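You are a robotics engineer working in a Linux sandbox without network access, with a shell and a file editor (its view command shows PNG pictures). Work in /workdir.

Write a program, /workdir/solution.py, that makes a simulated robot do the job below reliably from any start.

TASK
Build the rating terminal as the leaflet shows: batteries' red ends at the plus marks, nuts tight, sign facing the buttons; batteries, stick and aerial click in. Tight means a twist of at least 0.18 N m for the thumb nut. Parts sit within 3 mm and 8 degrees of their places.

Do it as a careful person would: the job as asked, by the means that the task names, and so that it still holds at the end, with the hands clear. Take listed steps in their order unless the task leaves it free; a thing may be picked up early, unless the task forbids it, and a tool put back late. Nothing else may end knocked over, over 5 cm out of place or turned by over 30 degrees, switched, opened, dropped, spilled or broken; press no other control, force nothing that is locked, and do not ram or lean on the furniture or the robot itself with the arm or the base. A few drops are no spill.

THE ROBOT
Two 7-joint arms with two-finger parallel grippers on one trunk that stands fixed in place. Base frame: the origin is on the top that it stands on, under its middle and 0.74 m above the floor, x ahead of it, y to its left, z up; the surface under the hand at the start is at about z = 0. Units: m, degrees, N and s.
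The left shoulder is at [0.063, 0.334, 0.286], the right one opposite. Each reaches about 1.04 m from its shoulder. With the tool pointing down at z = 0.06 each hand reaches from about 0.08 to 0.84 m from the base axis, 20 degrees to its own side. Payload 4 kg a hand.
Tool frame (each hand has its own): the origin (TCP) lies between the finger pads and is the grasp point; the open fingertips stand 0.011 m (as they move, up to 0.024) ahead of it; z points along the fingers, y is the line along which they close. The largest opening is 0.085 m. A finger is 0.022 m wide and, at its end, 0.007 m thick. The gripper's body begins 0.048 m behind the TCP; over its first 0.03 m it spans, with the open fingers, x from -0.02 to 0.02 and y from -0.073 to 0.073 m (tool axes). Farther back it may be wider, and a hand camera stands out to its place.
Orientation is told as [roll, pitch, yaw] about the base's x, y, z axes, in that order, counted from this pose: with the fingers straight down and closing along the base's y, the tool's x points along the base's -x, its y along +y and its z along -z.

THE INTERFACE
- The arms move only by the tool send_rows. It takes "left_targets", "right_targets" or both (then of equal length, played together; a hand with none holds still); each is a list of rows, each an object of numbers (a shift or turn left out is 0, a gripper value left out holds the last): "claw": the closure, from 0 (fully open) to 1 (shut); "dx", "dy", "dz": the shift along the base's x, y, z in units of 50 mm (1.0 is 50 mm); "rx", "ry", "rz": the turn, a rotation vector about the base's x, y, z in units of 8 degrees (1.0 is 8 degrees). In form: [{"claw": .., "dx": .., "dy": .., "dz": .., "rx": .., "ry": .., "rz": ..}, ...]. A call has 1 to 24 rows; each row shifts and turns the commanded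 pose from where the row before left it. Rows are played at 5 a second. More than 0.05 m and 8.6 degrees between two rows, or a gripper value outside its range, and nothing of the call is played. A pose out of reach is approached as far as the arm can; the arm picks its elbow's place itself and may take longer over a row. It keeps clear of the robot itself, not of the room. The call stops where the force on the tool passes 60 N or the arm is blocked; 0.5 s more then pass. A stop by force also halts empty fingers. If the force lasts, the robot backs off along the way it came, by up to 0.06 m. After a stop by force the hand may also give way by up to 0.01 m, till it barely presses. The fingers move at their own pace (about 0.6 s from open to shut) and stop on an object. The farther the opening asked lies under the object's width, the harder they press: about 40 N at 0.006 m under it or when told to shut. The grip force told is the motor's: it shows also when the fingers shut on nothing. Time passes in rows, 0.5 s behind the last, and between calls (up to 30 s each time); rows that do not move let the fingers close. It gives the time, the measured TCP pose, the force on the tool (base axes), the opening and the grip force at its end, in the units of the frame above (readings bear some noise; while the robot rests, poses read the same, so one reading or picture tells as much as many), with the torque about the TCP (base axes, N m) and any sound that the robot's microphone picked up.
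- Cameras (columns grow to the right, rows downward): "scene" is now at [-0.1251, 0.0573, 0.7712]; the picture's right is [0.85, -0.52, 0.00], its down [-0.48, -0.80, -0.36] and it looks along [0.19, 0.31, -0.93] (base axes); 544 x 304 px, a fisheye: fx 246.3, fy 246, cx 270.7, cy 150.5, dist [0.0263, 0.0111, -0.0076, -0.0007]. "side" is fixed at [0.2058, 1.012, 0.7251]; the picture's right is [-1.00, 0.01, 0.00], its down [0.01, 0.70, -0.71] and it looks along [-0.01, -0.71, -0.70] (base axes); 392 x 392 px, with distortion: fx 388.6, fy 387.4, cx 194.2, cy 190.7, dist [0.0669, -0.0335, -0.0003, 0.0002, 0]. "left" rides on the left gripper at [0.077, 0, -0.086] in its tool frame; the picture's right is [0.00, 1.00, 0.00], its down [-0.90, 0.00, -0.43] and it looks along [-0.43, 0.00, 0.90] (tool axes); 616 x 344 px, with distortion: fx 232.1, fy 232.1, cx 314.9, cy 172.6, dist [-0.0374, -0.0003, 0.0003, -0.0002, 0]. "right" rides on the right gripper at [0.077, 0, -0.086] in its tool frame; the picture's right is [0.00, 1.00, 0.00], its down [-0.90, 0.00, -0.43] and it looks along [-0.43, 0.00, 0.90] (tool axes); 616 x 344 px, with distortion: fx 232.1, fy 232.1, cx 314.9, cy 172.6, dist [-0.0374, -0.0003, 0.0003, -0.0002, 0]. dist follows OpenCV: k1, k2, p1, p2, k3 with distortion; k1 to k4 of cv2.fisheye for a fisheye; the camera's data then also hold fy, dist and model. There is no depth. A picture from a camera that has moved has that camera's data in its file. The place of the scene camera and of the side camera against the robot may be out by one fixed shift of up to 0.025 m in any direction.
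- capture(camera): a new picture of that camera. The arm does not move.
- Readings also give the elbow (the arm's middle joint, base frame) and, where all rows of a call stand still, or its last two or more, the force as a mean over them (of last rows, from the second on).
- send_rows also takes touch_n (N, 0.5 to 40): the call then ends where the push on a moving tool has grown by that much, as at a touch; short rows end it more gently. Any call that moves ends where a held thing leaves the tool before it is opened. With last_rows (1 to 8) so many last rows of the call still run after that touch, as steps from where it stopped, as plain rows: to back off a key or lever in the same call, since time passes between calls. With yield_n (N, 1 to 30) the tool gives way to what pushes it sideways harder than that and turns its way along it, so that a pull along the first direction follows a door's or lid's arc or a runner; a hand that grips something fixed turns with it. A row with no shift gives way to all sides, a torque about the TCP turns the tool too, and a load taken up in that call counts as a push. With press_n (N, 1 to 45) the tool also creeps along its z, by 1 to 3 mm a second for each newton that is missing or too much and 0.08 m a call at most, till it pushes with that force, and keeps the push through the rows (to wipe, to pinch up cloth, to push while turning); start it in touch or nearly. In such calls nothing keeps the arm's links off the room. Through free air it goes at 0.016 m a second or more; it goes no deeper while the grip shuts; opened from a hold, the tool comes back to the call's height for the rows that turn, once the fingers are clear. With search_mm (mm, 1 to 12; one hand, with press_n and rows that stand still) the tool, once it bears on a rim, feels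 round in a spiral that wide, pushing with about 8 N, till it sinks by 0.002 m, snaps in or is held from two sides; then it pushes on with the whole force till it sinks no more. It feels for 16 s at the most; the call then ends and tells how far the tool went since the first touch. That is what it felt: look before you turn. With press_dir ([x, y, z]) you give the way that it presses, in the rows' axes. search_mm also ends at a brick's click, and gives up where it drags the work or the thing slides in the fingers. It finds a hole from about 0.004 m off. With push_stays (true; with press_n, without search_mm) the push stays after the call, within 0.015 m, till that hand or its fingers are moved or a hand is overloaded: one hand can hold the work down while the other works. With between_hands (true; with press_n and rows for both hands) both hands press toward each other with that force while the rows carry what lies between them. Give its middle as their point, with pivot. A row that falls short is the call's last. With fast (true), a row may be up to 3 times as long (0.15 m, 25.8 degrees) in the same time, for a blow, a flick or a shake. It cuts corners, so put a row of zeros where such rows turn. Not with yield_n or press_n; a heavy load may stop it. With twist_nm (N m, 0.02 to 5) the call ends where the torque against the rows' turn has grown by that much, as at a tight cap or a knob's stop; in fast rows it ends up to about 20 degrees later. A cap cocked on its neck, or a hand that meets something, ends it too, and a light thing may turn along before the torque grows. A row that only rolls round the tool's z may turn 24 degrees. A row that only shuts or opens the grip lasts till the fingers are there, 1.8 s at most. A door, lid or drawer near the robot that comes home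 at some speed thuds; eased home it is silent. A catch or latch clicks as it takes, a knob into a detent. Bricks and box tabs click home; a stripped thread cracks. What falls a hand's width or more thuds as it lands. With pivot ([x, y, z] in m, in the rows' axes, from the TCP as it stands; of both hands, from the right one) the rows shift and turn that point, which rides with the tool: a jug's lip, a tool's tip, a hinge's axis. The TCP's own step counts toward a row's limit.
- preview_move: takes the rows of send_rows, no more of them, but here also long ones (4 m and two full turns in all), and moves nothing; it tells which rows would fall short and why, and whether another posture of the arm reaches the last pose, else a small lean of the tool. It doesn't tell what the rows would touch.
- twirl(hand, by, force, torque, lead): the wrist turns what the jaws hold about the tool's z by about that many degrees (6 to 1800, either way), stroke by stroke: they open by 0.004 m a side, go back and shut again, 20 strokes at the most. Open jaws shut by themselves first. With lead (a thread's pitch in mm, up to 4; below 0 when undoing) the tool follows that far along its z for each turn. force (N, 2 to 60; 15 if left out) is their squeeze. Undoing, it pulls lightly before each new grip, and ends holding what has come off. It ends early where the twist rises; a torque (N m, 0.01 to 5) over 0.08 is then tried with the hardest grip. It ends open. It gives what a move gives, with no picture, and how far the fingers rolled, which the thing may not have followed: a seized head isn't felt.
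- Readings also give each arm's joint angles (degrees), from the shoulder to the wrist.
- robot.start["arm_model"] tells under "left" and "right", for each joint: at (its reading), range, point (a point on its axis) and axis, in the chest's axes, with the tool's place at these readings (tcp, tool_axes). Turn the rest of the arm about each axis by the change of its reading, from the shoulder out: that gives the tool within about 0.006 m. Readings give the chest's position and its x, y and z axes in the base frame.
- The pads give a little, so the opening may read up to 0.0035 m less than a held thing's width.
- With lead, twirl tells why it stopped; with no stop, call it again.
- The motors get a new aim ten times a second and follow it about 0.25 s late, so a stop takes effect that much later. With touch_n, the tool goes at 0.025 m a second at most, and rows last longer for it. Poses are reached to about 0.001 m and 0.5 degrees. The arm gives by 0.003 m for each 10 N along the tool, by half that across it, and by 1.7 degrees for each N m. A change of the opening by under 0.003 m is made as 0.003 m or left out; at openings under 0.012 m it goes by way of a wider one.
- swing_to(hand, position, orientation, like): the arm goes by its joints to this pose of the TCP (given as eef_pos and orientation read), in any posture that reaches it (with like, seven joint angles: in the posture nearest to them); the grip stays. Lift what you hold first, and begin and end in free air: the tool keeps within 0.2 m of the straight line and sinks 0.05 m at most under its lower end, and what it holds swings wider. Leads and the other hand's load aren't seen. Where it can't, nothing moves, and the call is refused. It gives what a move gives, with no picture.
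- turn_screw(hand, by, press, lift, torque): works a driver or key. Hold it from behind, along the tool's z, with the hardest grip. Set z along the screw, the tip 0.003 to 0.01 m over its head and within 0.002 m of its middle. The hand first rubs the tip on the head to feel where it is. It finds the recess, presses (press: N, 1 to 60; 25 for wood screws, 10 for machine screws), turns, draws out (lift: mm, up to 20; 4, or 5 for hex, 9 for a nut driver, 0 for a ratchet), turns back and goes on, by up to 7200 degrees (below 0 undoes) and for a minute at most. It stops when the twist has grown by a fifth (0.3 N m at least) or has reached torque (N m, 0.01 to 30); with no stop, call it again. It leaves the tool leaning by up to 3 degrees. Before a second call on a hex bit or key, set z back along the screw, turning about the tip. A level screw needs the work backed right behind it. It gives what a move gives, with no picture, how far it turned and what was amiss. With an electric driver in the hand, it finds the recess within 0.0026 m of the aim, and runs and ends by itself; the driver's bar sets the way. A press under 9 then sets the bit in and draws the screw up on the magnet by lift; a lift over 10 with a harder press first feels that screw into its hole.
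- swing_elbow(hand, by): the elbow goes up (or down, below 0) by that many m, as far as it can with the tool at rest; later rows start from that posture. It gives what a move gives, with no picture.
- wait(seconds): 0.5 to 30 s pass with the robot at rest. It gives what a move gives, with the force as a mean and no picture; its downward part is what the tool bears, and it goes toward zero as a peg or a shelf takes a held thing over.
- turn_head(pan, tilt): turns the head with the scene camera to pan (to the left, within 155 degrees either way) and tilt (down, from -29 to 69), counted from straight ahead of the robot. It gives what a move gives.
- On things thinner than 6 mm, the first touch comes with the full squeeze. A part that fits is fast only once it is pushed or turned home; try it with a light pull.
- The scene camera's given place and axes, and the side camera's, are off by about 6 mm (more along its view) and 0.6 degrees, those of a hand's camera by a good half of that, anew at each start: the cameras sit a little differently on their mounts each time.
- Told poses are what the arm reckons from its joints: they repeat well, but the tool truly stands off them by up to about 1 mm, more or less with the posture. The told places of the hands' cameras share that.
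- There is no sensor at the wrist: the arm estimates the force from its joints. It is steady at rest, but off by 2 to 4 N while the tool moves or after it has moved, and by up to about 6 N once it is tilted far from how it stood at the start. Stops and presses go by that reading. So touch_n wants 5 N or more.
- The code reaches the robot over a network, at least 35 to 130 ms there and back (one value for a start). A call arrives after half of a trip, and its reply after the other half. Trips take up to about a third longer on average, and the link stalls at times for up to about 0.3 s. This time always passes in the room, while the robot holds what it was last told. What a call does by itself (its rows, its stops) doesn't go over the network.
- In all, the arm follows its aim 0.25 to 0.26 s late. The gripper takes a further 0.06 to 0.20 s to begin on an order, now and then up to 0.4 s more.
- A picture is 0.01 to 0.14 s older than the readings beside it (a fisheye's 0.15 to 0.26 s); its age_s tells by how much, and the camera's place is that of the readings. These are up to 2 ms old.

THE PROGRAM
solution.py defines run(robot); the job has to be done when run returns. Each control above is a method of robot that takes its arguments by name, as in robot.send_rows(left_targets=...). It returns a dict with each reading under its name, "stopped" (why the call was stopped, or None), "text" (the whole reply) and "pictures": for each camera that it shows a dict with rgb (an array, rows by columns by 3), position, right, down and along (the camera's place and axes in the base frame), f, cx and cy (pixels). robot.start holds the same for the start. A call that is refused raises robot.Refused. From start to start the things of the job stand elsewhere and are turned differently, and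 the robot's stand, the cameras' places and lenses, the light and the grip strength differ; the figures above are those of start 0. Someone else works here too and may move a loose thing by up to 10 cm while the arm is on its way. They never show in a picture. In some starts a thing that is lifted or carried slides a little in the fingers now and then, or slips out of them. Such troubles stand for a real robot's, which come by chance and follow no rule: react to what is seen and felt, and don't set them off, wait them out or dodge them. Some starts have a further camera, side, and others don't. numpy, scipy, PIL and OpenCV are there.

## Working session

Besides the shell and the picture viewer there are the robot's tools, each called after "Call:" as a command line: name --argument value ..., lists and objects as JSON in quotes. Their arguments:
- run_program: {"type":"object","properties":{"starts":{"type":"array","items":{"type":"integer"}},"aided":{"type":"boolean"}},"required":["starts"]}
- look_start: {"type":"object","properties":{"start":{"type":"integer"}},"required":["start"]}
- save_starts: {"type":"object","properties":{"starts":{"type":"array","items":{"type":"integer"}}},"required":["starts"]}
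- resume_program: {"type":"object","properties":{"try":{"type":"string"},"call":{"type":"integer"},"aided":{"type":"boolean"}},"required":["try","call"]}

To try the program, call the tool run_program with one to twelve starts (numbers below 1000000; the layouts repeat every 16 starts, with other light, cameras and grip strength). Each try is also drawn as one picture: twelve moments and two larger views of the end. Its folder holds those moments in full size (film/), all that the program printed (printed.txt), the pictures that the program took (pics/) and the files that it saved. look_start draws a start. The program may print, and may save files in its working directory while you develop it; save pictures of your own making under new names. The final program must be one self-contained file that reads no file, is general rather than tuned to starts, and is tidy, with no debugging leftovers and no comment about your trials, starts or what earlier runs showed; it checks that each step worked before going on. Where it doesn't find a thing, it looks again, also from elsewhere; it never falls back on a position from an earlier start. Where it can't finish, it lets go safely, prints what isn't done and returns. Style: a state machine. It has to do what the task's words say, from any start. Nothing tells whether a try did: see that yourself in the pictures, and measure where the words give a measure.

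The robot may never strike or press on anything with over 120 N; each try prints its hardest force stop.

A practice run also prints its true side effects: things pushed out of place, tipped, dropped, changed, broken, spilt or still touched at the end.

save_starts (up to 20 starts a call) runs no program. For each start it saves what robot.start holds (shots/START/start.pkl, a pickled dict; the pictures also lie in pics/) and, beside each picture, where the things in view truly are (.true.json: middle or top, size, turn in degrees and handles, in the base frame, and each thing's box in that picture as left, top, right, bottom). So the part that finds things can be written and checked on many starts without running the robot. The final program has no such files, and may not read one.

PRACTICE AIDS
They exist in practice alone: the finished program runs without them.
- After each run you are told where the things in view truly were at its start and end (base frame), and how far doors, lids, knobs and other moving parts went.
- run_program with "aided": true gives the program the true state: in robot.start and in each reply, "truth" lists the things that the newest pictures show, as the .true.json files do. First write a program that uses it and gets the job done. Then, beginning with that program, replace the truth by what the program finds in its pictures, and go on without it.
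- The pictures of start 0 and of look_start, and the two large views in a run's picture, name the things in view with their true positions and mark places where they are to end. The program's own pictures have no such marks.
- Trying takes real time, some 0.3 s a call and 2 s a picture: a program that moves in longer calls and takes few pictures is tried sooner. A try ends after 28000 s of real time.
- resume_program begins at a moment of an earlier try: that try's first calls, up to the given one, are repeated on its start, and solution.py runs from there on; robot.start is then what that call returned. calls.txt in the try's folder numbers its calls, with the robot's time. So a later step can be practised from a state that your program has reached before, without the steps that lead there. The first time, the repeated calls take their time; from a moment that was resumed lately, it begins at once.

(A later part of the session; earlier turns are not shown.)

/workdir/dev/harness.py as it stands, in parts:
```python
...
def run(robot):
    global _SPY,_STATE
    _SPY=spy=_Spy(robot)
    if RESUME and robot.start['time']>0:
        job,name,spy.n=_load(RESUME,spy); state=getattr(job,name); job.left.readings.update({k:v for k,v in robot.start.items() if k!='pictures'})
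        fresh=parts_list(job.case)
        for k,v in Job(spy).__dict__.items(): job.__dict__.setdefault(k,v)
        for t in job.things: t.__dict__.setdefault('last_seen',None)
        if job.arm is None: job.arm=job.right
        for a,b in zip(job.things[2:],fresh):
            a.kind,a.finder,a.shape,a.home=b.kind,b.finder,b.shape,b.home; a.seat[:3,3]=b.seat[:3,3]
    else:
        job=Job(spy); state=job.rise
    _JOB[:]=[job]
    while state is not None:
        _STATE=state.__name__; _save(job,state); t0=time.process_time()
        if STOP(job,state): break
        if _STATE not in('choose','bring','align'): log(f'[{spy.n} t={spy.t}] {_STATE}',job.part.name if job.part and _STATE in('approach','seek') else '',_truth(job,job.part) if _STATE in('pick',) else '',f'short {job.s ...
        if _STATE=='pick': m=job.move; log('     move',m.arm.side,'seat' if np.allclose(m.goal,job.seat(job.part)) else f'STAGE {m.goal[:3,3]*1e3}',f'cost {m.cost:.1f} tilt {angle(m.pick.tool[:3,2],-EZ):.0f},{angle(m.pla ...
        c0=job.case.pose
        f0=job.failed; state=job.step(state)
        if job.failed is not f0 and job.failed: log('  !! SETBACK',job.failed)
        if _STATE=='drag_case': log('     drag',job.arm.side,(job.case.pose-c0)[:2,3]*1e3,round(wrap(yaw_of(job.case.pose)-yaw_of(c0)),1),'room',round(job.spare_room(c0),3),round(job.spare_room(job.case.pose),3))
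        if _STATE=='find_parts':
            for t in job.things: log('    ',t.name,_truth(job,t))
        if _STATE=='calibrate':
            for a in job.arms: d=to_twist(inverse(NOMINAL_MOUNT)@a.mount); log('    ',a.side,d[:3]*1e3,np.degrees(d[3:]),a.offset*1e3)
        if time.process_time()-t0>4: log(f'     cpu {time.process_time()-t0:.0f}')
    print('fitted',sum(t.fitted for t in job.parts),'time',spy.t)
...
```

Call:
run_program --starts '[88,89,90,92,95,96,97,98,99,100,102,103]'

```text
start 88: the program ran to its end; ended at 1220 s after 640 calls; force stops 0; side effects: none; picture: runs/046_start88/film.png
truly, at the start (base frame, m): terminal case middle [0.245, 0.167, 0.022], turned -94.0 degrees; switch board middle [0.347, 0.507, 0.02], turned -86.0 degrees; face plate middle [0.173, 0.565, 0.023], turned 121.0 degrees; one-star button middle [0.202, -0.243, 0.015], turned 13.0 degrees; two-star button middle [0.102, -0.009, 0.015], turned 130.0 degrees; three-star button middle [0.354, -0.305, 0.015], turned -130.0 degrees; four-star button middle [0.23, -0.077, 0.02], turned -86.0 degrees; five-star button middle [0.07, -0.111, 0.015], turned -94.0 degrees; counter sign middle [0.398, -0.116, 0.05], turned -86.0 degrees; battery middle [0.245, -0.017, 0.019], turned -172.0 degrees; battery middle [0.124, 0.037, 0.007], turned 24.0 degrees; battery middle [0.466, -0.184, 0.007], turned -101.0 degrees; thumb nut middle [0.338, -0.075, 0.019], turned -86.0 degrees; thumb nut middle [0.37, -0.156, 0.019], turned -164.0 degrees; memory stick middle [0.382, -0.027, 0.025], turned -86.0 degrees; aerial middle [0.394, -0.207, 0.052], turned -86.0 degrees
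truly, at the end (base frame, m): terminal case middle [0.244, 0.167, 0.022], turned -94.0 degrees; switch board middle [0.21, 0.17, 0.018], turned -94.0 degrees; face plate middle [0.243, 0.167, 0.04], turned -94.0 degrees; one-star button middle [0.215, 0.253, 0.032], turned -6.0 degrees; two-star button middle [0.212, 0.212, 0.032], turned -173.0 degrees; three-star button middle [0.21, 0.17, 0.032], turned -74.0 degrees; four-star button middle [0.207, 0.128, 0.032], turned -75.0 degrees; five-star button middle [0.204, 0.086, 0.032], turned -67.0 degrees; counter sign middle [0.289, 0.163, 0.074], turned -94.0 degrees; battery middle [0.284, 0.232, 0.019], turned -95.0 degrees; battery middle [0.28, 0.165, 0.019], turned -95.0 degrees; battery middle [0.275, 0.098, 0.019], turned -95.0 degrees; thumb nut middle [0.287, 0.278, 0.041], turned -84.0 degrees; thumb nut middle [0.272, 0.052, 0.041], turned -119.0 degrees; memory stick middle [0.294, 0.231, 0.06], turned -94.0 degrees; aerial middle [0.284, 0.097, 0.078], turned -45.0 degrees
The terminal is built.
fitted 15 time 1219.9

start 89: the program ran to its end; ended at 2300 s after 1285 calls; force stops 0; side effects: none; picture: runs/046_start89/film.png
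truly, at the start (base frame, m): terminal case middle [0.293, 0.235, 0.022], turned 85.0 degrees; switch board middle [0.345, 0.547, 0.02], turned -78.0 degrees; face plate middle [0.164, 0.565, 0.025], turned -169.0 degrees; one-star button middle [0.132, -0.146, 0.016], turned -33.0 degrees; two-star button middle [0.134, 0.033, 0.016], turned 163.0 degrees; three-star button middle [0.386, -0.267, 0.015], turned 64.0 degrees; four-star button middle [0.169, -0.025, 0.02], turned -91.0 degrees; five-star button middle [0.168, -0.075, 0.02], turned -91.0 degrees; counter sign middle [0.333, -0.077, 0.05], turned -91.0 degrees; battery middle [0.198, -0.243, 0.007], turned -153.0 degrees; battery middle [0.257, -0.187, 0.019], turned 174.0 degrees; battery middle [0.169, 0.142, 0.007], turned -20.0 degrees; thumb nut middle [0.277, -0.032, 0.019], turned -91.0 degrees; thumb nut middle [0.276, -0.122, 0.019], turned -91.0 degrees; memory stick middle [0.325, 0.013, 0.025], turned -91.0 degrees; aerial middle [0.322, -0.167, 0.052], turned -91.0 degrees
truly, at the end (base frame, m): terminal case middle [0.29, 0.223, 0.022], turned 97.0 degrees; switch board middle [0.324, 0.227, 0.018], turned -83.0 degrees; face plate middle [0.291, 0.224, 0.04], turned 97.0 degrees; one-star button middle [0.334, 0.144, 0.032], turned 130.0 degrees; two-star button middle [0.329, 0.185, 0.032], turned 18.0 degrees; three-star button middle [0.324, 0.227, 0.032], turned 115.0 degrees; four-star button middle [0.32, 0.269, 0.032], turned -86.0 degrees; five-star button middle [0.315, 0.31, 0.032], turned 36.0 degrees; counter sign middle [0.245, 0.218, 0.074], turned 97.0 degrees; battery middle [0.254, 0.219, 0.019], turned 98.0 degrees; battery middle [0.262, 0.153, 0.019], turned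 96.0 degrees; battery middle [0.247, 0.286, 0.02], turned 95.0 degrees; thumb nut middle [0.268, 0.107, 0.041], turned -85.0 degrees; thumb nut middle [0.241, 0.331, 0.041], turned -124.0 degrees; memory stick middle [0.253, 0.151, 0.06], turned 95.0 degrees; aerial middle [0.237, 0.285, 0.078], turned -54.0 degrees
The terminal is built.
fitted 15 time 2300.1

start 90: the program ran to its end; ended at 1469 s after 847 calls; force stops 2, the hardest at 60 N; side effects: none; picture: runs/046_start90/film.png
truly, at the start (base frame, m): terminal case middle [0.227, 0.257, 0.022], turned 91.0 degrees; switch board middle [0.391, 0.559, 0.02], turned -91.0 degrees; face plate middle [0.201, 0.577, 0.024], turned -4.0 degrees; one-star button middle [0.084, -0.132, 0.015], turned -138.0 degrees; two-star button middle [0.153, 0.065, 0.02], turned -87.0 degrees; three-star button middle [0.096, -0.22, 0.015], turned -17.0 degrees; four-star button middle [0.155, 0.015, 0.02], turned -87.0 degrees; five-star button middle [0.158, -0.035, 0.02], turned -87.0 degrees; counter sign middle [0.323, -0.026, 0.05], turned -87.0 degrees; battery middle [0.274, -0.252, 0.007], turned -175.0 degrees; battery middle [0.07, -0.045, 0.007], turned 81.0 degrees; battery middle [0.271, -0.143, 0.019], turned 45.0 degrees; thumb nut middle [0.261, 0.049, 0.019], turned 58.0 degrees; thumb nut middle [0.259, -0.045, 0.019], turned 63.0 degrees; memory stick middle [0.308, 0.063, 0.025], turned -87.0 degrees; aerial middle [0.318, -0.117, 0.052], turned -87.0 degrees
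truly, at the end (base frame, m): terminal case middle [0.227, 0.257, 0.022], turned 91.0 degrees; switch board middle [0.391, 0.559, 0.02], turned -91.0 degrees; face plate middle [0.201, 0.577, 0.024], turned -4.0 degrees; one-star button middle [0.084, -0.132, 0.015], turned -138.0 degrees; two-star button middle [0.164, 0.06, 0.02], turned -85.0 degrees; three-star button middle [0.096, -0.22, 0.015], turned -17.0 degrees; four-star button middle [0.168, 0.01, 0.02], turned -85.0 degrees; five-star button middle [0.183, -0.044, 0.027], turned -86.0 degrees; counter sign middle [0.336, -0.026, 0.05], turned -85.0 degrees; battery middle [0.191, 0.256, 0.019], turned 92.0 degrees; battery middle [0.043, -0.033, 0.007], turned 67.0 degrees; battery middle [0.192, 0.189, 0.02], turned 91.0 degrees; thumb nut middle [0.272, 0.048, 0.019], turned 60.0 degrees; thumb nut middle [0.273, -0.046, 0.019], turned 65.0 degrees; memory stick middle [0.319, 0.063, 0.025], turned -85.0 degrees; aerial middle [0.333, -0.117, 0.052], turned -85.0 degrees
Not done: battery, switch board, red button, orange button, yellow button, teal button, green button, face plate, thumb nut, thumb nut, memory stick, aerial, sign (the battery is no longer where it was).
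fitted 2 time 1468.7

start 92: the program ran to its end; ended at 1479 s after 823 calls; force stops 0; side effects: none; picture: runs/046_start92/film.png
truly, at the start (base frame, m): terminal case middle [0.255, 0.341, 0.022], turned 180.0 degrees; switch board middle [0.265, 0.623, 0.02], turned -91.0 degrees; face plate middle [0.097, 0.599, 0.024], turned -75.0 degrees; one-star button middle [0.215, 0.025, 0.02], turned -90.0 degrees; two-star button middle [0.205, 0.217, 0.015], turned -27.0 degrees; three-star button middle [0.121, -0.041, 0.015], turned 144.0 degrees; four-star button middle [0.135, 0.187, 0.015], turned -16.0 degrees; five-star button middle [0.035, 0.079, 0.015], turned -98.0 degrees; counter sign middle [0.38, 0.075, 0.05], turned -90.0 degrees; battery middle [0.253, -0.09, 0.007], turned 42.0 degrees; battery middle [0.425, 0.103, 0.007], turned 106.0 degrees; battery middle [0.441, -0.023, 0.007], turned 30.0 degrees; thumb nut middle [0.323, 0.095, 0.019], turned 21.0 degrees; thumb nut middle [0.306, -0.022, 0.019], turned 116.0 degrees; memory stick middle [0.37, 0.165, 0.025], turned -90.0 degrees; aerial middle [0.37, -0.015, 0.052], turned -90.0 degrees
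truly, at the end (base frame, m): terminal case middle [0.307, 0.336, 0.022], turned -157.0 degrees; switch board middle [0.293, 0.367, 0.018], turned 23.0 degrees; face plate middle [0.307, 0.336, 0.04], turned -157.0 degrees; one-star button middle [0.37, 0.4, 0.032], turned -7.0 degrees; two-star button middle [0.332, 0.384, 0.032], turned -70.0 degrees; three-star button middle [0.293, 0.367, 0.032], turned -104.0 degrees; four-star button middle [0.255, 0.351, 0.032], turned 36.0 degrees; five-star button middle [0.216, 0.334, 0.032], turned 136.0 degrees; counter sign middle [0.325, 0.294, 0.074], turned -157.0 degrees; battery middle [0.383, 0.329, 0.019], turned -157.0 degrees; battery middle [0.259, 0.276, 0.019], turned -157.0 degrees; battery middle [0.321, 0.303, 0.019], turned -157.0 degrees; thumb nut middle [0.217, 0.258, 0.041], turned 16.0 degrees; thumb nut middle [0.425, 0.347, 0.041], turned -2.0 degrees; memory stick middle [0.387, 0.32, 0.06], turned -156.0 degrees; aerial middle [0.264, 0.267, 0.078], turned -66.0 degrees
The terminal is built.
fitted 15 time 1479.2

start 95: the program ran to its end; ended at 1645 s after 723 calls; force stops 0; side effects: none; picture: runs/046_start95/film.png
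truly, at the start (base frame, m): terminal case middle [0.273, 0.259, 0.022], turned -86.0 degrees; switch board middle [0.383, 0.571, 0.02], turned -95.0 degrees; face plate middle [0.23, 0.583, 0.024], turned 85.0 degrees; one-star button middle [0.094, -0.006, 0.015], turned -46.0 degrees; two-star button middle [0.232, 0.062, 0.02], turned -91.0 degrees; three-star button middle [0.113, -0.105, 0.015], turned -22.0 degrees; four-star button middle [0.053, 0.117, 0.015], turned -28.0 degrees; five-star button middle [0.231, -0.038, 0.02], turned -91.0 degrees; counter sign middle [0.396, -0.039, 0.05], turned -91.0 degrees; battery middle [0.147, 0.14, 0.007], turned -147.0 degrees; battery middle [0.393, 0.233, 0.007], turned -17.0 degrees; battery middle [0.39, 0.175, 0.007], turned -48.0 degrees; thumb nut middle [0.34, 0.006, 0.019], turned -91.0 degrees; thumb nut middle [0.339, -0.084, 0.019], turned -91.0 degrees; memory stick middle [0.387, 0.051, 0.025], turned -91.0 degrees; aerial middle [0.386, -0.129, 0.052], turned -91.0 degrees
truly, at the end (base frame, m): terminal case middle [0.272, 0.26, 0.022], turned -86.0 degrees; switch board middle [0.238, 0.257, 0.018], turned -86.0 degrees; face plate middle [0.272, 0.26, 0.04], turned -86.0 degrees; one-star button middle [0.233, 0.341, 0.032], turned 138.0 degrees; two-star button middle [0.236, 0.299, 0.032], turned -72.0 degrees; three-star button middle [0.238, 0.257, 0.032], turned 42.0 degrees; four-star button middle [0.241, 0.216, 0.032], turned -40.0 degrees; five-star button middle [0.244, 0.173, 0.032], turned -86.0 degrees; counter sign middle [0.318, 0.263, 0.074], turned -86.0 degrees; battery middle [0.312, 0.195, 0.019], turned -86.0 degrees; battery middle [0.304, 0.329, 0.019], turned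 -87.0 degrees; battery middle [0.308, 0.262, 0.019], turned -87.0 degrees; thumb nut middle [0.315, 0.149, 0.041], turned 61.0 degrees; thumb nut middle [0.301, 0.375, 0.041], turned -114.0 degrees; memory stick middle [0.313, 0.33, 0.06], turned -86.0 degrees; aerial middle [0.322, 0.196, 0.078], turned -57.0 degrees
The terminal is built.
fitted 15 time 1644.8

start 96: the program ran to its end; ended at 1139 s after 636 calls; force stops 0; side effects: none; picture: runs/046_start96/film.png
truly, at the start (base frame, m): terminal case middle [0.303, 0.271, 0.022], turned -71.0 degrees; switch board middle [0.373, 0.578, 0.02], turned -92.0 degrees; face plate middle [0.183, 0.601, 0.024], turned -153.0 degrees; one-star button middle [0.114, -0.076, 0.015], turned -27.0 degrees; two-star button middle [0.145, 0.187, 0.015], turned 175.0 degrees; three-star button middle [0.215, -0.125, 0.02], turned -90.0 degrees; four-star button middle [0.087, 0.032, 0.015], turned 72.0 degrees; five-star button middle [0.215, -0.025, 0.02], turned -90.0 degrees; counter sign middle [0.38, -0.025, 0.05], turned -90.0 degrees; battery middle [0.138, 0.246, 0.007], turned -24.0 degrees; battery middle [0.397, 0.06, 0.019], turned 97.0 degrees; battery middle [0.194, -0.188, 0.007], turned -90.0 degrees; thumb nut middle [0.281, 0.02, 0.019], turned -9.0 degrees; thumb nut middle [0.296, -0.053, 0.019], turned -127.0 degrees; memory stick middle [0.37, 0.065, 0.025], turned -90.0 degrees; aerial middle [0.37, -0.115, 0.052], turned -90.0 degrees
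truly, at the end (base frame, m): terminal case middle [0.302, 0.272, 0.022], turned -71.0 degrees; switch board middle [0.27, 0.26, 0.018], turned -71.0 degrees; face plate middle [0.302, 0.271, 0.04], turned -70.0 degrees; one-star button middle [0.242, 0.339, 0.032], turned 82.0 degrees; two-star button middle [0.256, 0.3, 0.032], turned 179.0 degrees; three-star button middle [0.27, 0.26, 0.032], turned 4.0 degrees; four-star button middle [0.284, 0.221, 0.032], turned 121.0 degrees; five-star button middle [0.298, 0.181, 0.032], turned -70.0 degrees; counter sign middle [0.344, 0.285, 0.073], turned -70.0 degrees; battery middle [0.314, 0.347, 0.019], turned -70.0 degrees; battery middle [0.358, 0.22, 0.019], turned -72.0 degrees; battery middle [0.336, 0.283, 0.019], turned -70.0 degrees; thumb nut middle [0.374, 0.177, 0.041], turned 16.0 degrees; thumb nut middle [0.299, 0.39, 0.041], turned -97.0 degrees; memory stick middle [0.323, 0.349, 0.06], turned -72.0 degrees; aerial middle [0.368, 0.223, 0.078], turned -56.0 degrees
The terminal is built.
fitted 15 time 1139.2

start 97: the program ran to its end; ended at 1156 s after 659 calls; force stops 0; side effects: none; picture: runs/046_start97/film.png
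truly, at the start (base frame, m): terminal case middle [0.245, 0.266, 0.022], turned -88.0 degrees; switch board middle [0.308, 0.558, 0.02], turned -116.0 degrees; face plate middle [0.203, 0.642, 0.024], turned -112.0 degrees; one-star button middle [0.083, -0.002, 0.015], turned 107.0 degrees; two-star button middle [0.226, 0.083, 0.02], turned -93.0 degrees; three-star button middle [0.101, -0.161, 0.015], turned -85.0 degrees; four-star button middle [0.224, 0.033, 0.02], turned -93.0 degrees; five-star button middle [0.222, -0.017, 0.02], turned -93.0 degrees; counter sign middle [0.386, -0.024, 0.05], turned -93.0 degrees; battery middle [0.122, 0.116, 0.007], turned -52.0 degrees; battery middle [0.455, -0.046, 0.007], turned 30.0 degrees; battery middle [0.345, 0.069, 0.019], turned -97.0 degrees; thumb nut middle [0.296, 0.056, 0.019], turned -142.0 degrees; thumb nut middle [0.232, -0.11, 0.019], turned -101.0 degrees; memory stick middle [0.381, 0.066, 0.025], turned -93.0 degrees; aerial middle [0.372, -0.114, 0.052], turned -93.0 degrees
truly, at the end (base frame, m): terminal case middle [0.254, 0.264, 0.022], turned -96.0 degrees; switch board middle [0.221, 0.268, 0.018], turned -96.0 degrees; face plate middle [0.254, 0.264, 0.04], turned -97.0 degrees; one-star button middle [0.23, 0.351, 0.032], turned 55.0 degrees; two-star button middle [0.225, 0.31, 0.032], turned -84.0 degrees; three-star button middle [0.221, 0.268, 0.032], turned 135.0 degrees; four-star button middle [0.217, 0.227, 0.032], turned -84.0 degrees; five-star button middle [0.212, 0.185, 0.032], turned -85.0 degrees; counter sign middle [0.301, 0.258, 0.074], turned -97.0 degrees; battery middle [0.283, 0.194, 0.019], turned -97.0 degrees; battery middle [0.29, 0.26, 0.019],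 turned -97.0 degrees; battery middle [0.298, 0.327, 0.019], turned -97.0 degrees; thumb nut middle [0.278, 0.148, 0.041], turned -177.0 degrees; thumb nut middle [0.303, 0.373, 0.041], turned 125.0 degrees; memory stick middle [0.308, 0.325, 0.06], turned -97.0 degrees; aerial middle [0.292, 0.192, 0.078], turned -54.0 degrees
The terminal is built.
fitted 15 time 1155.7

start 98: the program ran to its end; ended at 1325 s after 744 calls; force stops 0; side effects: none; picture: runs/046_start98/film.png
truly, at the start (base frame, m): terminal case middle [0.253, 0.193, 0.022], turned 11.0 degrees; switch board middle [0.356, 0.427, 0.02], turned -75.0 degrees; face plate middle [0.227, 0.464, 0.023], turned 107.0 degrees; one-star button middle [0.169, -0.078, 0.015], turned 69.0 degrees; two-star button middle [0.236, -0.061, 0.02], turned -90.0 degrees; three-star button middle [0.196, -0.251, 0.015], turned 166.0 degrees; four-star button middle [0.236, -0.111, 0.02], turned -90.0 degrees; five-star button middle [0.236, -0.161, 0.02], turned -90.0 degrees; counter sign middle [0.401, -0.16, 0.05], turned -90.0 degrees; battery middle [0.128, -0.029, 0.007], turned 24.0 degrees; battery middle [0.117, -0.225, 0.007], turned 34.0 degrees; battery middle [0.353, -0.317, 0.007], turned -18.0 degrees; thumb nut middle [0.344, -0.116, 0.019], turned -90.0 degrees; thumb nut middle [0.305, -0.231, 0.019], turned 25.0 degrees; memory stick middle [0.391, -0.071, 0.025], turned -90.0 degrees; aerial middle [0.391, -0.251, 0.052], turned -90.0 degrees
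truly, at the end (base frame, m): terminal case middle [0.252, 0.182, 0.022], turned 19.0 degrees; switch board middle [0.262, 0.15, 0.018], turned -161.0 degrees; face plate middle [0.251, 0.182, 0.04], turned 19.0 degrees; one-star button middle [0.183, 0.123, 0.032], turned 88.0 degrees; two-star button middle [0.222, 0.137, 0.032], turned -102.0 degrees; three-star button middle [0.262, 0.151, 0.032], turned 137.0 degrees; four-star button middle [0.302, 0.164, 0.032], turned -23.0 degrees; five-star button middle [0.341, 0.177, 0.032], turned -40.0 degrees; counter sign middle [0.235, 0.226, 0.074], turned 19.0 degrees; battery middle [0.24, 0.216, 0.02], turned 18.0 degrees; battery middle [0.303, 0.238, 0.019], turned 17.0 degrees; battery middle [0.176, 0.195, 0.019], turned 19.0 degrees; thumb nut middle [0.133, 0.18, 0.041], turned 9.0 degrees; thumb nut middle [0.347, 0.253, 0.041], turned -33.0 degrees; memory stick middle [0.173, 0.203, 0.06], turned 20.0 degrees; aerial middle [0.299, 0.247, 0.078], turned -132.0 degrees
The terminal is built.
fitted 15 time 1324.6

start 99: the program ran to its end; ended at 1179 s after 663 calls; force stops 0; side effects: none; picture: runs/046_start99/film.png
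truly, at the start (base frame, m): terminal case middle [0.242, 0.405, 0.022], turned -100.0 degrees; switch board middle [0.396, 0.703, 0.02], turned -89.0 degrees; face plate middle [0.209, 0.749, 0.025], turned -172.0 degrees; one-star button middle [0.215, 0.025, 0.02], turned -90.0 degrees; two-star button middle [0.107, 0.253, 0.015], turned 16.0 degrees; three-star button middle [0.088, -0.053, 0.015], turned -139.0 degrees; four-star button middle [0.215, 0.125, 0.02], turned -90.0 degrees; five-star button middle [0.025, 0.151, 0.015], turned 33.0 degrees; counter sign middle [0.38, 0.075, 0.05], turned -90.0 degrees; battery middle [0.412, 0.267, 0.007], turned -108.0 degrees; battery middle [0.368, 0.337, 0.007], turned -83.0 degrees; battery middle [0.452, 0.032, 0.007], turned -25.0 degrees; thumb nut middle [0.323, 0.12, 0.019], turned -90.0 degrees; thumb nut middle [0.326, -0.021, 0.019], turned -106.0 degrees; memory stick middle [0.37, 0.165, 0.025], turned -90.0 degrees; aerial middle [0.37, -0.015, 0.052], turned -90.0 degrees
truly, at the end (base frame, m): terminal case middle [0.242, 0.403, 0.022], turned -100.0 degrees; switch board middle [0.208, 0.409, 0.018], turned -100.0 degrees; face plate middle [0.242, 0.404, 0.04], turned -100.0 degrees; one-star button middle [0.223, 0.492, 0.032], turned 65.0 degrees; two-star button middle [0.216, 0.451, 0.032], turned 111.0 degrees; three-star button middle [0.209, 0.41, 0.032], turned -28.0 degrees; four-star button middle [0.201, 0.368, 0.032], turned -55.0 degrees; five-star button middle [0.194, 0.327, 0.032], turned 39.0 degrees; counter sign middle [0.287, 0.397, 0.074], turned -100.0 degrees; battery middle [0.289, 0.463, 0.019], turned -100.0 degrees; battery middle [0.266, 0.331, 0.019],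 turned -99.0 degrees; battery middle [0.278, 0.397, 0.019], turned -99.0 degrees; thumb nut middle [0.258, 0.286, 0.041], turned -108.0 degrees; thumb nut middle [0.297, 0.509, 0.041], turned -119.0 degrees; memory stick middle [0.299, 0.463, 0.06], turned -99.0 degrees; aerial middle [0.275, 0.33, 0.078], turned 35.0 degrees
The terminal is built.
fitted 15 time 1178.7

start 100: the program ran to its end; ended at 1747 s after 1018 calls; force stops 0; side effects: none; picture: runs/046_start100/film.png
truly, at the start (base frame, m): terminal case middle [0.305, 0.256, 0.022], turned -91.0 degrees; switch board middle [0.361, 0.526, 0.02], turned -87.0 degrees; face plate middle [0.207, 0.604, 0.022], turned 115.0 degrees; one-star button middle [0.042, 0.072, 0.015], turned -180.0 degrees; two-star button middle [0.105, 0.058, 0.015], turned -18.0 degrees; three-star button middle [0.131, -0.147, 0.015], turned 149.0 degrees; four-star button middle [0.215, 0.025, 0.02], turned -90.0 degrees; five-star button middle [0.215, -0.025, 0.02], turned -90.0 degrees; counter sign middle [0.38, -0.025, 0.05], turned -90.0 degrees; battery middle [0.129, 0.229, 0.007], turned 129.0 degrees; battery middle [0.321, -0.211, 0.007], turned 94.0 degrees; battery middle [0.275, 0.052, 0.019], turned 173.0 degrees; thumb nut middle [0.334, 0.05, 0.019], turned 5.0 degrees; thumb nut middle [0.333, -0.108, 0.019], turned 16.0 degrees; memory stick middle [0.37, 0.065, 0.025], turned -90.0 degrees; aerial middle [0.37, -0.115, 0.052], turned -90.0 degrees
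truly, at the end (base frame, m): terminal case middle [0.304, 0.254, 0.022], turned -91.0 degrees; switch board middle [0.27, 0.255, 0.018], turned -91.0 degrees; face plate middle [0.304, 0.255, 0.04], turned -91.0 degrees; one-star button middle [0.272, 0.339, 0.032], turned -90.0 degrees; two-star button middle [0.271, 0.297, 0.032], turned -22.0 degrees; three-star button middle [0.271, 0.255, 0.032], turned 164.0 degrees; four-star button middle [0.27, 0.213, 0.032], turned -95.0 degrees; five-star button middle [0.269, 0.171, 0.032], turned -77.0 degrees; counter sign middle [0.349, 0.254, 0.074], turned -91.0 degrees; battery middle [0.339, 0.187, 0.019], turned -90.0 degrees; battery middle [0.34, 0.254, 0.019], turned -90.0 degrees; battery middle [0.341, 0.321, 0.019], turned -92.0 degrees; thumb nut middle [0.339, 0.141, 0.041], turned -38.0 degrees; thumb nut middle [0.342, 0.367, 0.041], turned 41.0 degrees; memory stick middle [0.351, 0.321, 0.06], turned -90.0 degrees; aerial middle [0.349, 0.187, 0.078], turned -47.0 degrees
The terminal is built.
fitted 15 time 1746.7

start 102: the program ran to its end; ended at 1282 s after 680 calls; force stops 0; side effects: none; picture: runs/046_start102/film.png
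truly, at the start (base frame, m): terminal case middle [0.302, 0.067, 0.022], turned 100.0 degrees; switch board middle [0.449, 0.42, 0.02], turned -79.0 degrees; face plate middle [0.267, 0.409, 0.024], turned 180.0 degrees; one-star button middle [0.215, -0.275, 0.02], turned -90.0 degrees; two-star button middle [0.137, 0.013, 0.015], turned -168.0 degrees; three-star button middle [0.046, -0.171, 0.015], turned 70.0 degrees; four-star button middle [0.176, -0.174, 0.015], turned -146.0 degrees; five-star button middle [0.107, -0.162, 0.015], turned -179.0 degrees; counter sign middle [0.38, -0.225, 0.05], turned -90.0 degrees; battery middle [0.3, -0.217, 0.019], turned 179.0 degrees; battery middle [0.316, -0.394, 0.007], turned 1.0 degrees; battery middle [0.444, -0.234, 0.007], turned -124.0 degrees; thumb nut middle [0.271, -0.12, 0.019], turned -106.0 degrees; thumb nut middle [0.315, -0.279, 0.019], turned 135.0 degrees; memory stick middle [0.37, -0.135, 0.025], turned -90.0 degrees; aerial middle [0.37, -0.315, 0.052], turned -90.0 degrees
truly, at the end (base frame, m): terminal case middle [0.307, 0.066, 0.022], turned 103.0 degrees; switch board middle [0.34, 0.073, 0.018], turned -77.0 degrees; face plate middle [0.307, 0.066, 0.04], turned 103.0 degrees; one-star button middle [0.359, -0.008, 0.032], turned -61.0 degrees; two-star button middle [0.349, 0.033, 0.032], turned 175.0 degrees; three-star button middle [0.34, 0.073, 0.032], turned 97.0 degrees; four-star button middle [0.331, 0.114, 0.032], turned 2.0 degrees; five-star button middle [0.321, 0.156, 0.032], turned -152.0 degrees; counter sign middle [0.26, 0.056, 0.073], turned 103.0 degrees; battery middle [0.287, -0.008, 0.019], turned 102.0 degrees; battery middle [0.272, 0.058, 0.019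], turned 102.0 degrees; battery middle [0.257, 0.123, 0.019], turned 102.0 degrees; thumb nut middle [0.247, 0.168, 0.041], turned -128.0 degrees; thumb nut middle [0.297, -0.053, 0.041], turned 156.0 degrees; memory stick middle [0.277, -0.009, 0.06], turned 101.0 degrees; aerial middle [0.247, 0.121, 0.078], turned -17.0 degrees
The terminal is built.
fitted 15 time 1282.1

start 103: the program ran to its end; ended at 1322 s after 745 calls; force stops 0; side effects: none; picture: runs/046_start103/film.png
truly, at the start (base frame, m): terminal case middle [0.275, 0.289, 0.022], turned 0.0 degrees; switch board middle [0.325, 0.546, 0.02], turned -112.0 degrees; face plate middle [0.208, 0.594, 0.024], turned -112.0 degrees; one-star button middle [0.102, -0.066, 0.015], turned -143.0 degrees; two-star button middle [0.267, 0.084, 0.015], turned 73.0 degrees; three-star button middle [0.091, -0.162, 0.015], turned -67.0 degrees; four-star button middle [0.054, 0.119, 0.015], turned 106.0 degrees; five-star button middle [0.221, -0.054, 0.02], turned -91.0 degrees; counter sign middle [0.386, -0.055, 0.05], turned -91.0 degrees; battery middle [0.236, -0.201, 0.007], turned -6.0 degrees; battery middle [0.455, -0.134, 0.007], turned 93.0 degrees; battery middle [0.481, -0.064, 0.007], turned 105.0 degrees; thumb nut middle [0.33, -0.01, 0.019], turned -91.0 degrees; thumb nut middle [0.356, -0.092, 0.019], turned -15.0 degrees; memory stick middle [0.377, 0.035, 0.025], turned -91.0 degrees; aerial middle [0.376, -0.145, 0.052], turned -91.0 degrees
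truly, at the end (base frame, m): terminal case middle [0.316, 0.248, 0.022], turned -24.0 degrees; switch board middle [0.303, 0.217, 0.018], turned 156.0 degrees; face plate middle [0.317, 0.248, 0.04], turned -24.0 degrees; one-star button middle [0.226, 0.251, 0.032], turned 178.0 degrees; two-star button middle [0.265, 0.234, 0.032], turned -7.0 degrees; three-star button middle [0.303, 0.217, 0.032], turned 31.0 degrees; four-star button middle [0.342, 0.2, 0.032], turned 53.0 degrees; five-star button middle [0.38, 0.183, 0.032], turned -70.0 degrees; counter sign middle [0.336, 0.29, 0.074], turned -24.0 degrees; battery middle [0.27, 0.308, 0.019], turned -24.0 degrees; battery middle [0.392, 0.254, 0.019], turned -24.0 degrees; battery middle [0.331, 0.281, 0.019], turned -23.0 degrees; thumb nut middle [0.434, 0.235, 0.041], turned -51.0 degrees; thumb nut middle [0.228, 0.326, 0.041], turned 9.0 degrees; memory stick middle [0.273, 0.317, 0.061], turned -23.0 degrees; aerial middle [0.397, 0.262, 0.078], turned -70.0 degrees
The terminal is built.
fitted 15 time 1322.3
```

```bash
cd /workdir; grep -c leant runs/046_*/*.txt | grep -v ":0"; for d in runs/046_*; do echo -n "${d#runs/046_}: "; grep "SETBACK" $d/log.txt | sed 's/  !! SETBACK//; s/stopped in row [0-9]* ([a-z]* hand): //; s/; the commanded.*//' | cut -c1-48 | uniq -c | tr -s ' ' | tr '\n' ';' | cut -c1-520; echo; done; awk '/approach battery/{p++} p>=3' runs/046_start90/log.txt | grep -v "swing\|preview\|cpu\|recover\|fit#" | cut -c1-190 | head -70
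```

```text
start100:  2 the battery is not in the hand; 1 the aerial did not go in; 2 the held thing left the tool; 1 the sign is not in its place;

start102:  1 the left arm has no way there; 1 the held thing left the tool;

start103:  1 no grasp takes the teal button further;

start88: 
start89:  1 the held thing left the tool; 2 the battery is not in the hand; 1 the orange button is not in the hand; 1 the fingers did not take the orange button squa; 1 the orange button is not in the hand; 1 the orange button did not go in; 1 the orange button is not in its place; 3 the right arm has no way there; 1 the fingers did not take the orange button squa; 1 the sign is not in its place;

start90:  4 the battery is not in the hand; 1 the battery is no longer where it was; 1 the right arm fell short; 1 the battery is not in the hand; 1 the battery was not found; 2 the battery is not in the hand; 1 the battery is no longer where it was; 1 no grasp takes the battery further; 2 the battery is not in the hand; 2 no grasp takes the battery further; 1 the battery is no longer where it was; 1 no grasp takes the battery further; 2 the battery is not in the hand; 1 the battery is no longer where it was;

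start92:  4 the battery is not in the hand;

start95:  1 0.0 0.29 0.03 0.07 0.05 0.23 0.2 0.1 0.0 0.32 0.;

start96: 
start97:  1 the sign did not go in;

start98:  1 the held thing left the tool; 1 no grasp takes the aerial further;

start99: 
[149 t=233.6] approach battery  
[156 t=243.6] pick  [ 68.37 -44.68   7.35] tip89 
     move right seat cost 7.3 tilt 15,0 open 61,55 [  0.67  67.94 -76.52   0.  ]
   #162 251.7 r 1 {} z 33.7 F [-0.1, -2.5, 9.1] w 0.0112 1.1 stopped in row 1 (right hand): the force on the tool passed its limit at 60 N (the readings are from after the stop); the command
  !! SETBACK the battery is not in the hand
   #165 254.8 r wait {'seconds': 1} z 33.5 F [0.4, 0.1, -0.8] w 0.0 30.9
[167 t=257.4] seek battery  
[173 t=263.5] approach battery  
[180 t=274.5] pick  [ 65.89 -21.72   7.11] tip90 
     move right seat cost 8.3 tilt 15,0 open 61,55 [  0.67  67.94 -76.52   0.  ]
   #186 289.7 r 1 {} z 30.0 F [-0.9, 0.1, 0.6] w 0.0 29.6
  !! SETBACK the battery is not in the hand
   #188 291.5 r wait {'seconds': 1} z 30.1 F [-1.0, 0.1, 0.6] w 0.0 30.2
[190 t=293.9] seek battery  
[198 t=302.6] approach battery  
[221 t=351.1] pick  [ 53.34 -39.05   7.4 ] tip89 
     move right seat cost 9.0 tilt 15,0 open 61,55 [  0.67  67.94 -76.52   0.  ]
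   #227 363.6 r 1 {} z 30.6 F [-0.5, 0.3, -0.1] w 0.0 29.1
  !! SETBACK the battery is not in the hand
   #229 365.4 r wait {'seconds': 1} z 30.6 F [-0.5, 0.4, -0.1] w 0.0 29.4
[231 t=367.8] find_case   
[237 t=375.2] seek battery  
[243 t=383.1] approach battery  
[250 t=397.6] pick  [ 49.1  -25.74   7.01] tip90 
     move right seat cost 10.7 tilt 15,0 open 61,55 [  0.67  67.93 -76.58   0.  ]
   #256 406.4 r 1 {} z 32.0 F [-1.7, -0.9, 0.1] w 0.0 28.4 stopped in row 1 (right hand): the force on the tool passed its limit at 60 N (the readings are from after the stop); the commanded
  !! SETBACK the battery is not in the hand
   #258 408.2 r wait {'seconds': 1} z 32.1 F [-1.8, -1.0, 0.1] w 0.0 28.8
[260 t=410.6] seek battery  
[296 t=445.7] approach battery  
  !! SETBACK the battery is no longer where it was
[305 t=465.7] seek battery  
[311 t=471.7] approach battery  
[318 t=481.7] pick  [ 45.75 -21.41   7.04] tip90 
     move right seat cost 11.5 tilt 30,15 open 61,55 [  0.69  77.9  -66.14  14.39]
   #324 491.3 r 1 {} z 25.3 F [-0.4, 0.0, -0.3] w 0.0489 38.7
  !! SETBACK the right arm fell short
   #327 494.4 r wait {'seconds': 1} z 42.5 F [-0.6, -1.8, -13.7] w 0.0489 38.7
   #328 495.4 r 4 {} z 71.1 F [-2.2, -1.9, -0.7] w 0.0248 2.4 stopped in row 3 (right hand): the held thing left the tool; the commanded pose is now the measured one
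  !! SETBACK the battery is not in the hand
   #332 504.1 r wait {'seconds': 1} z 330.9 F [-0.1, -0.2, 0.0] w 0.0 31.3
[333 t=505.7] seek battery  
  !! SETBACK the battery was not found
[339 t=511.6] seek battery  
[378 t=554.4] approach battery  
[407 t=610.8] pick  [ 53.38 -18.71   7.15] tip90 
     move right seat cost 15.0 tilt 30,0 open 61,55 [  0.67  67.6  -77.23   0.  ]
   #416 635.5 r 1 {} z 29.7 F [1.2, -0.6, 1.6] w 0.0 28.7
  !! SETBACK the battery is not in the hand
   #418 637.3 r wait {'seconds': 1} z 29.7 F [1.2, -0.6, 1.6] w 0.0 28.5
   #420 640.4 r 4 {} z 43.1 F [-0.2, -1.8, -1.3] w 0.008 0.0 right hand out of reach, approached as far as the arm can: row 2 (row 2: the arm would meet the robot's body; short by 0.006 m an
[420 t=640.4] find_case   
[427 t=648.6] seek battery  
[459 t=679.9] approach battery  
[497 t=753.8] pick  [ 49.62 -17.83   7.14] tip90 
     move left seat cost 11.3 tilt 30,30 open 61,55 [ 0.3  37.59  0.39  1.49]
   #503 763.2 l 1 {} z 32.6 F [4.2, -1.2, 5.2] w 0.0 28.6
  !! SETBACK the battery is not in the hand
   #505 765.0 r wait {'seconds': 1} z 331.1 F [0.1, -0.4, 0.7] w 0.0608 0.1
   #507 767.5 l 4 {} z 33.9 F [0.2, -1.8, -1.7] w 0.008 0.1 left hand out of reach, approached as far as the arm can: row 1 (row 1: the arm would meet the robot's body; short by 0.006 m and 
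[507 t=767.5] seek battery  
[514 t=776.5] approach battery  
  !! SETBACK the battery is no longer where it was
[532 t=823.9] seek battery  
[538 t=830.0] approach battery  
  !! SETBACK no grasp takes the battery further
[549 t=863.0] examine   
[556 t=871.7] approach battery  
[563 t=890.8] pick  [ 46.2  -26.27   7.07] tip90 
     move left seat cost 15.1 tilt 45,30 open 61,55 [ 0.3  37.59  0.39  1.49]
```

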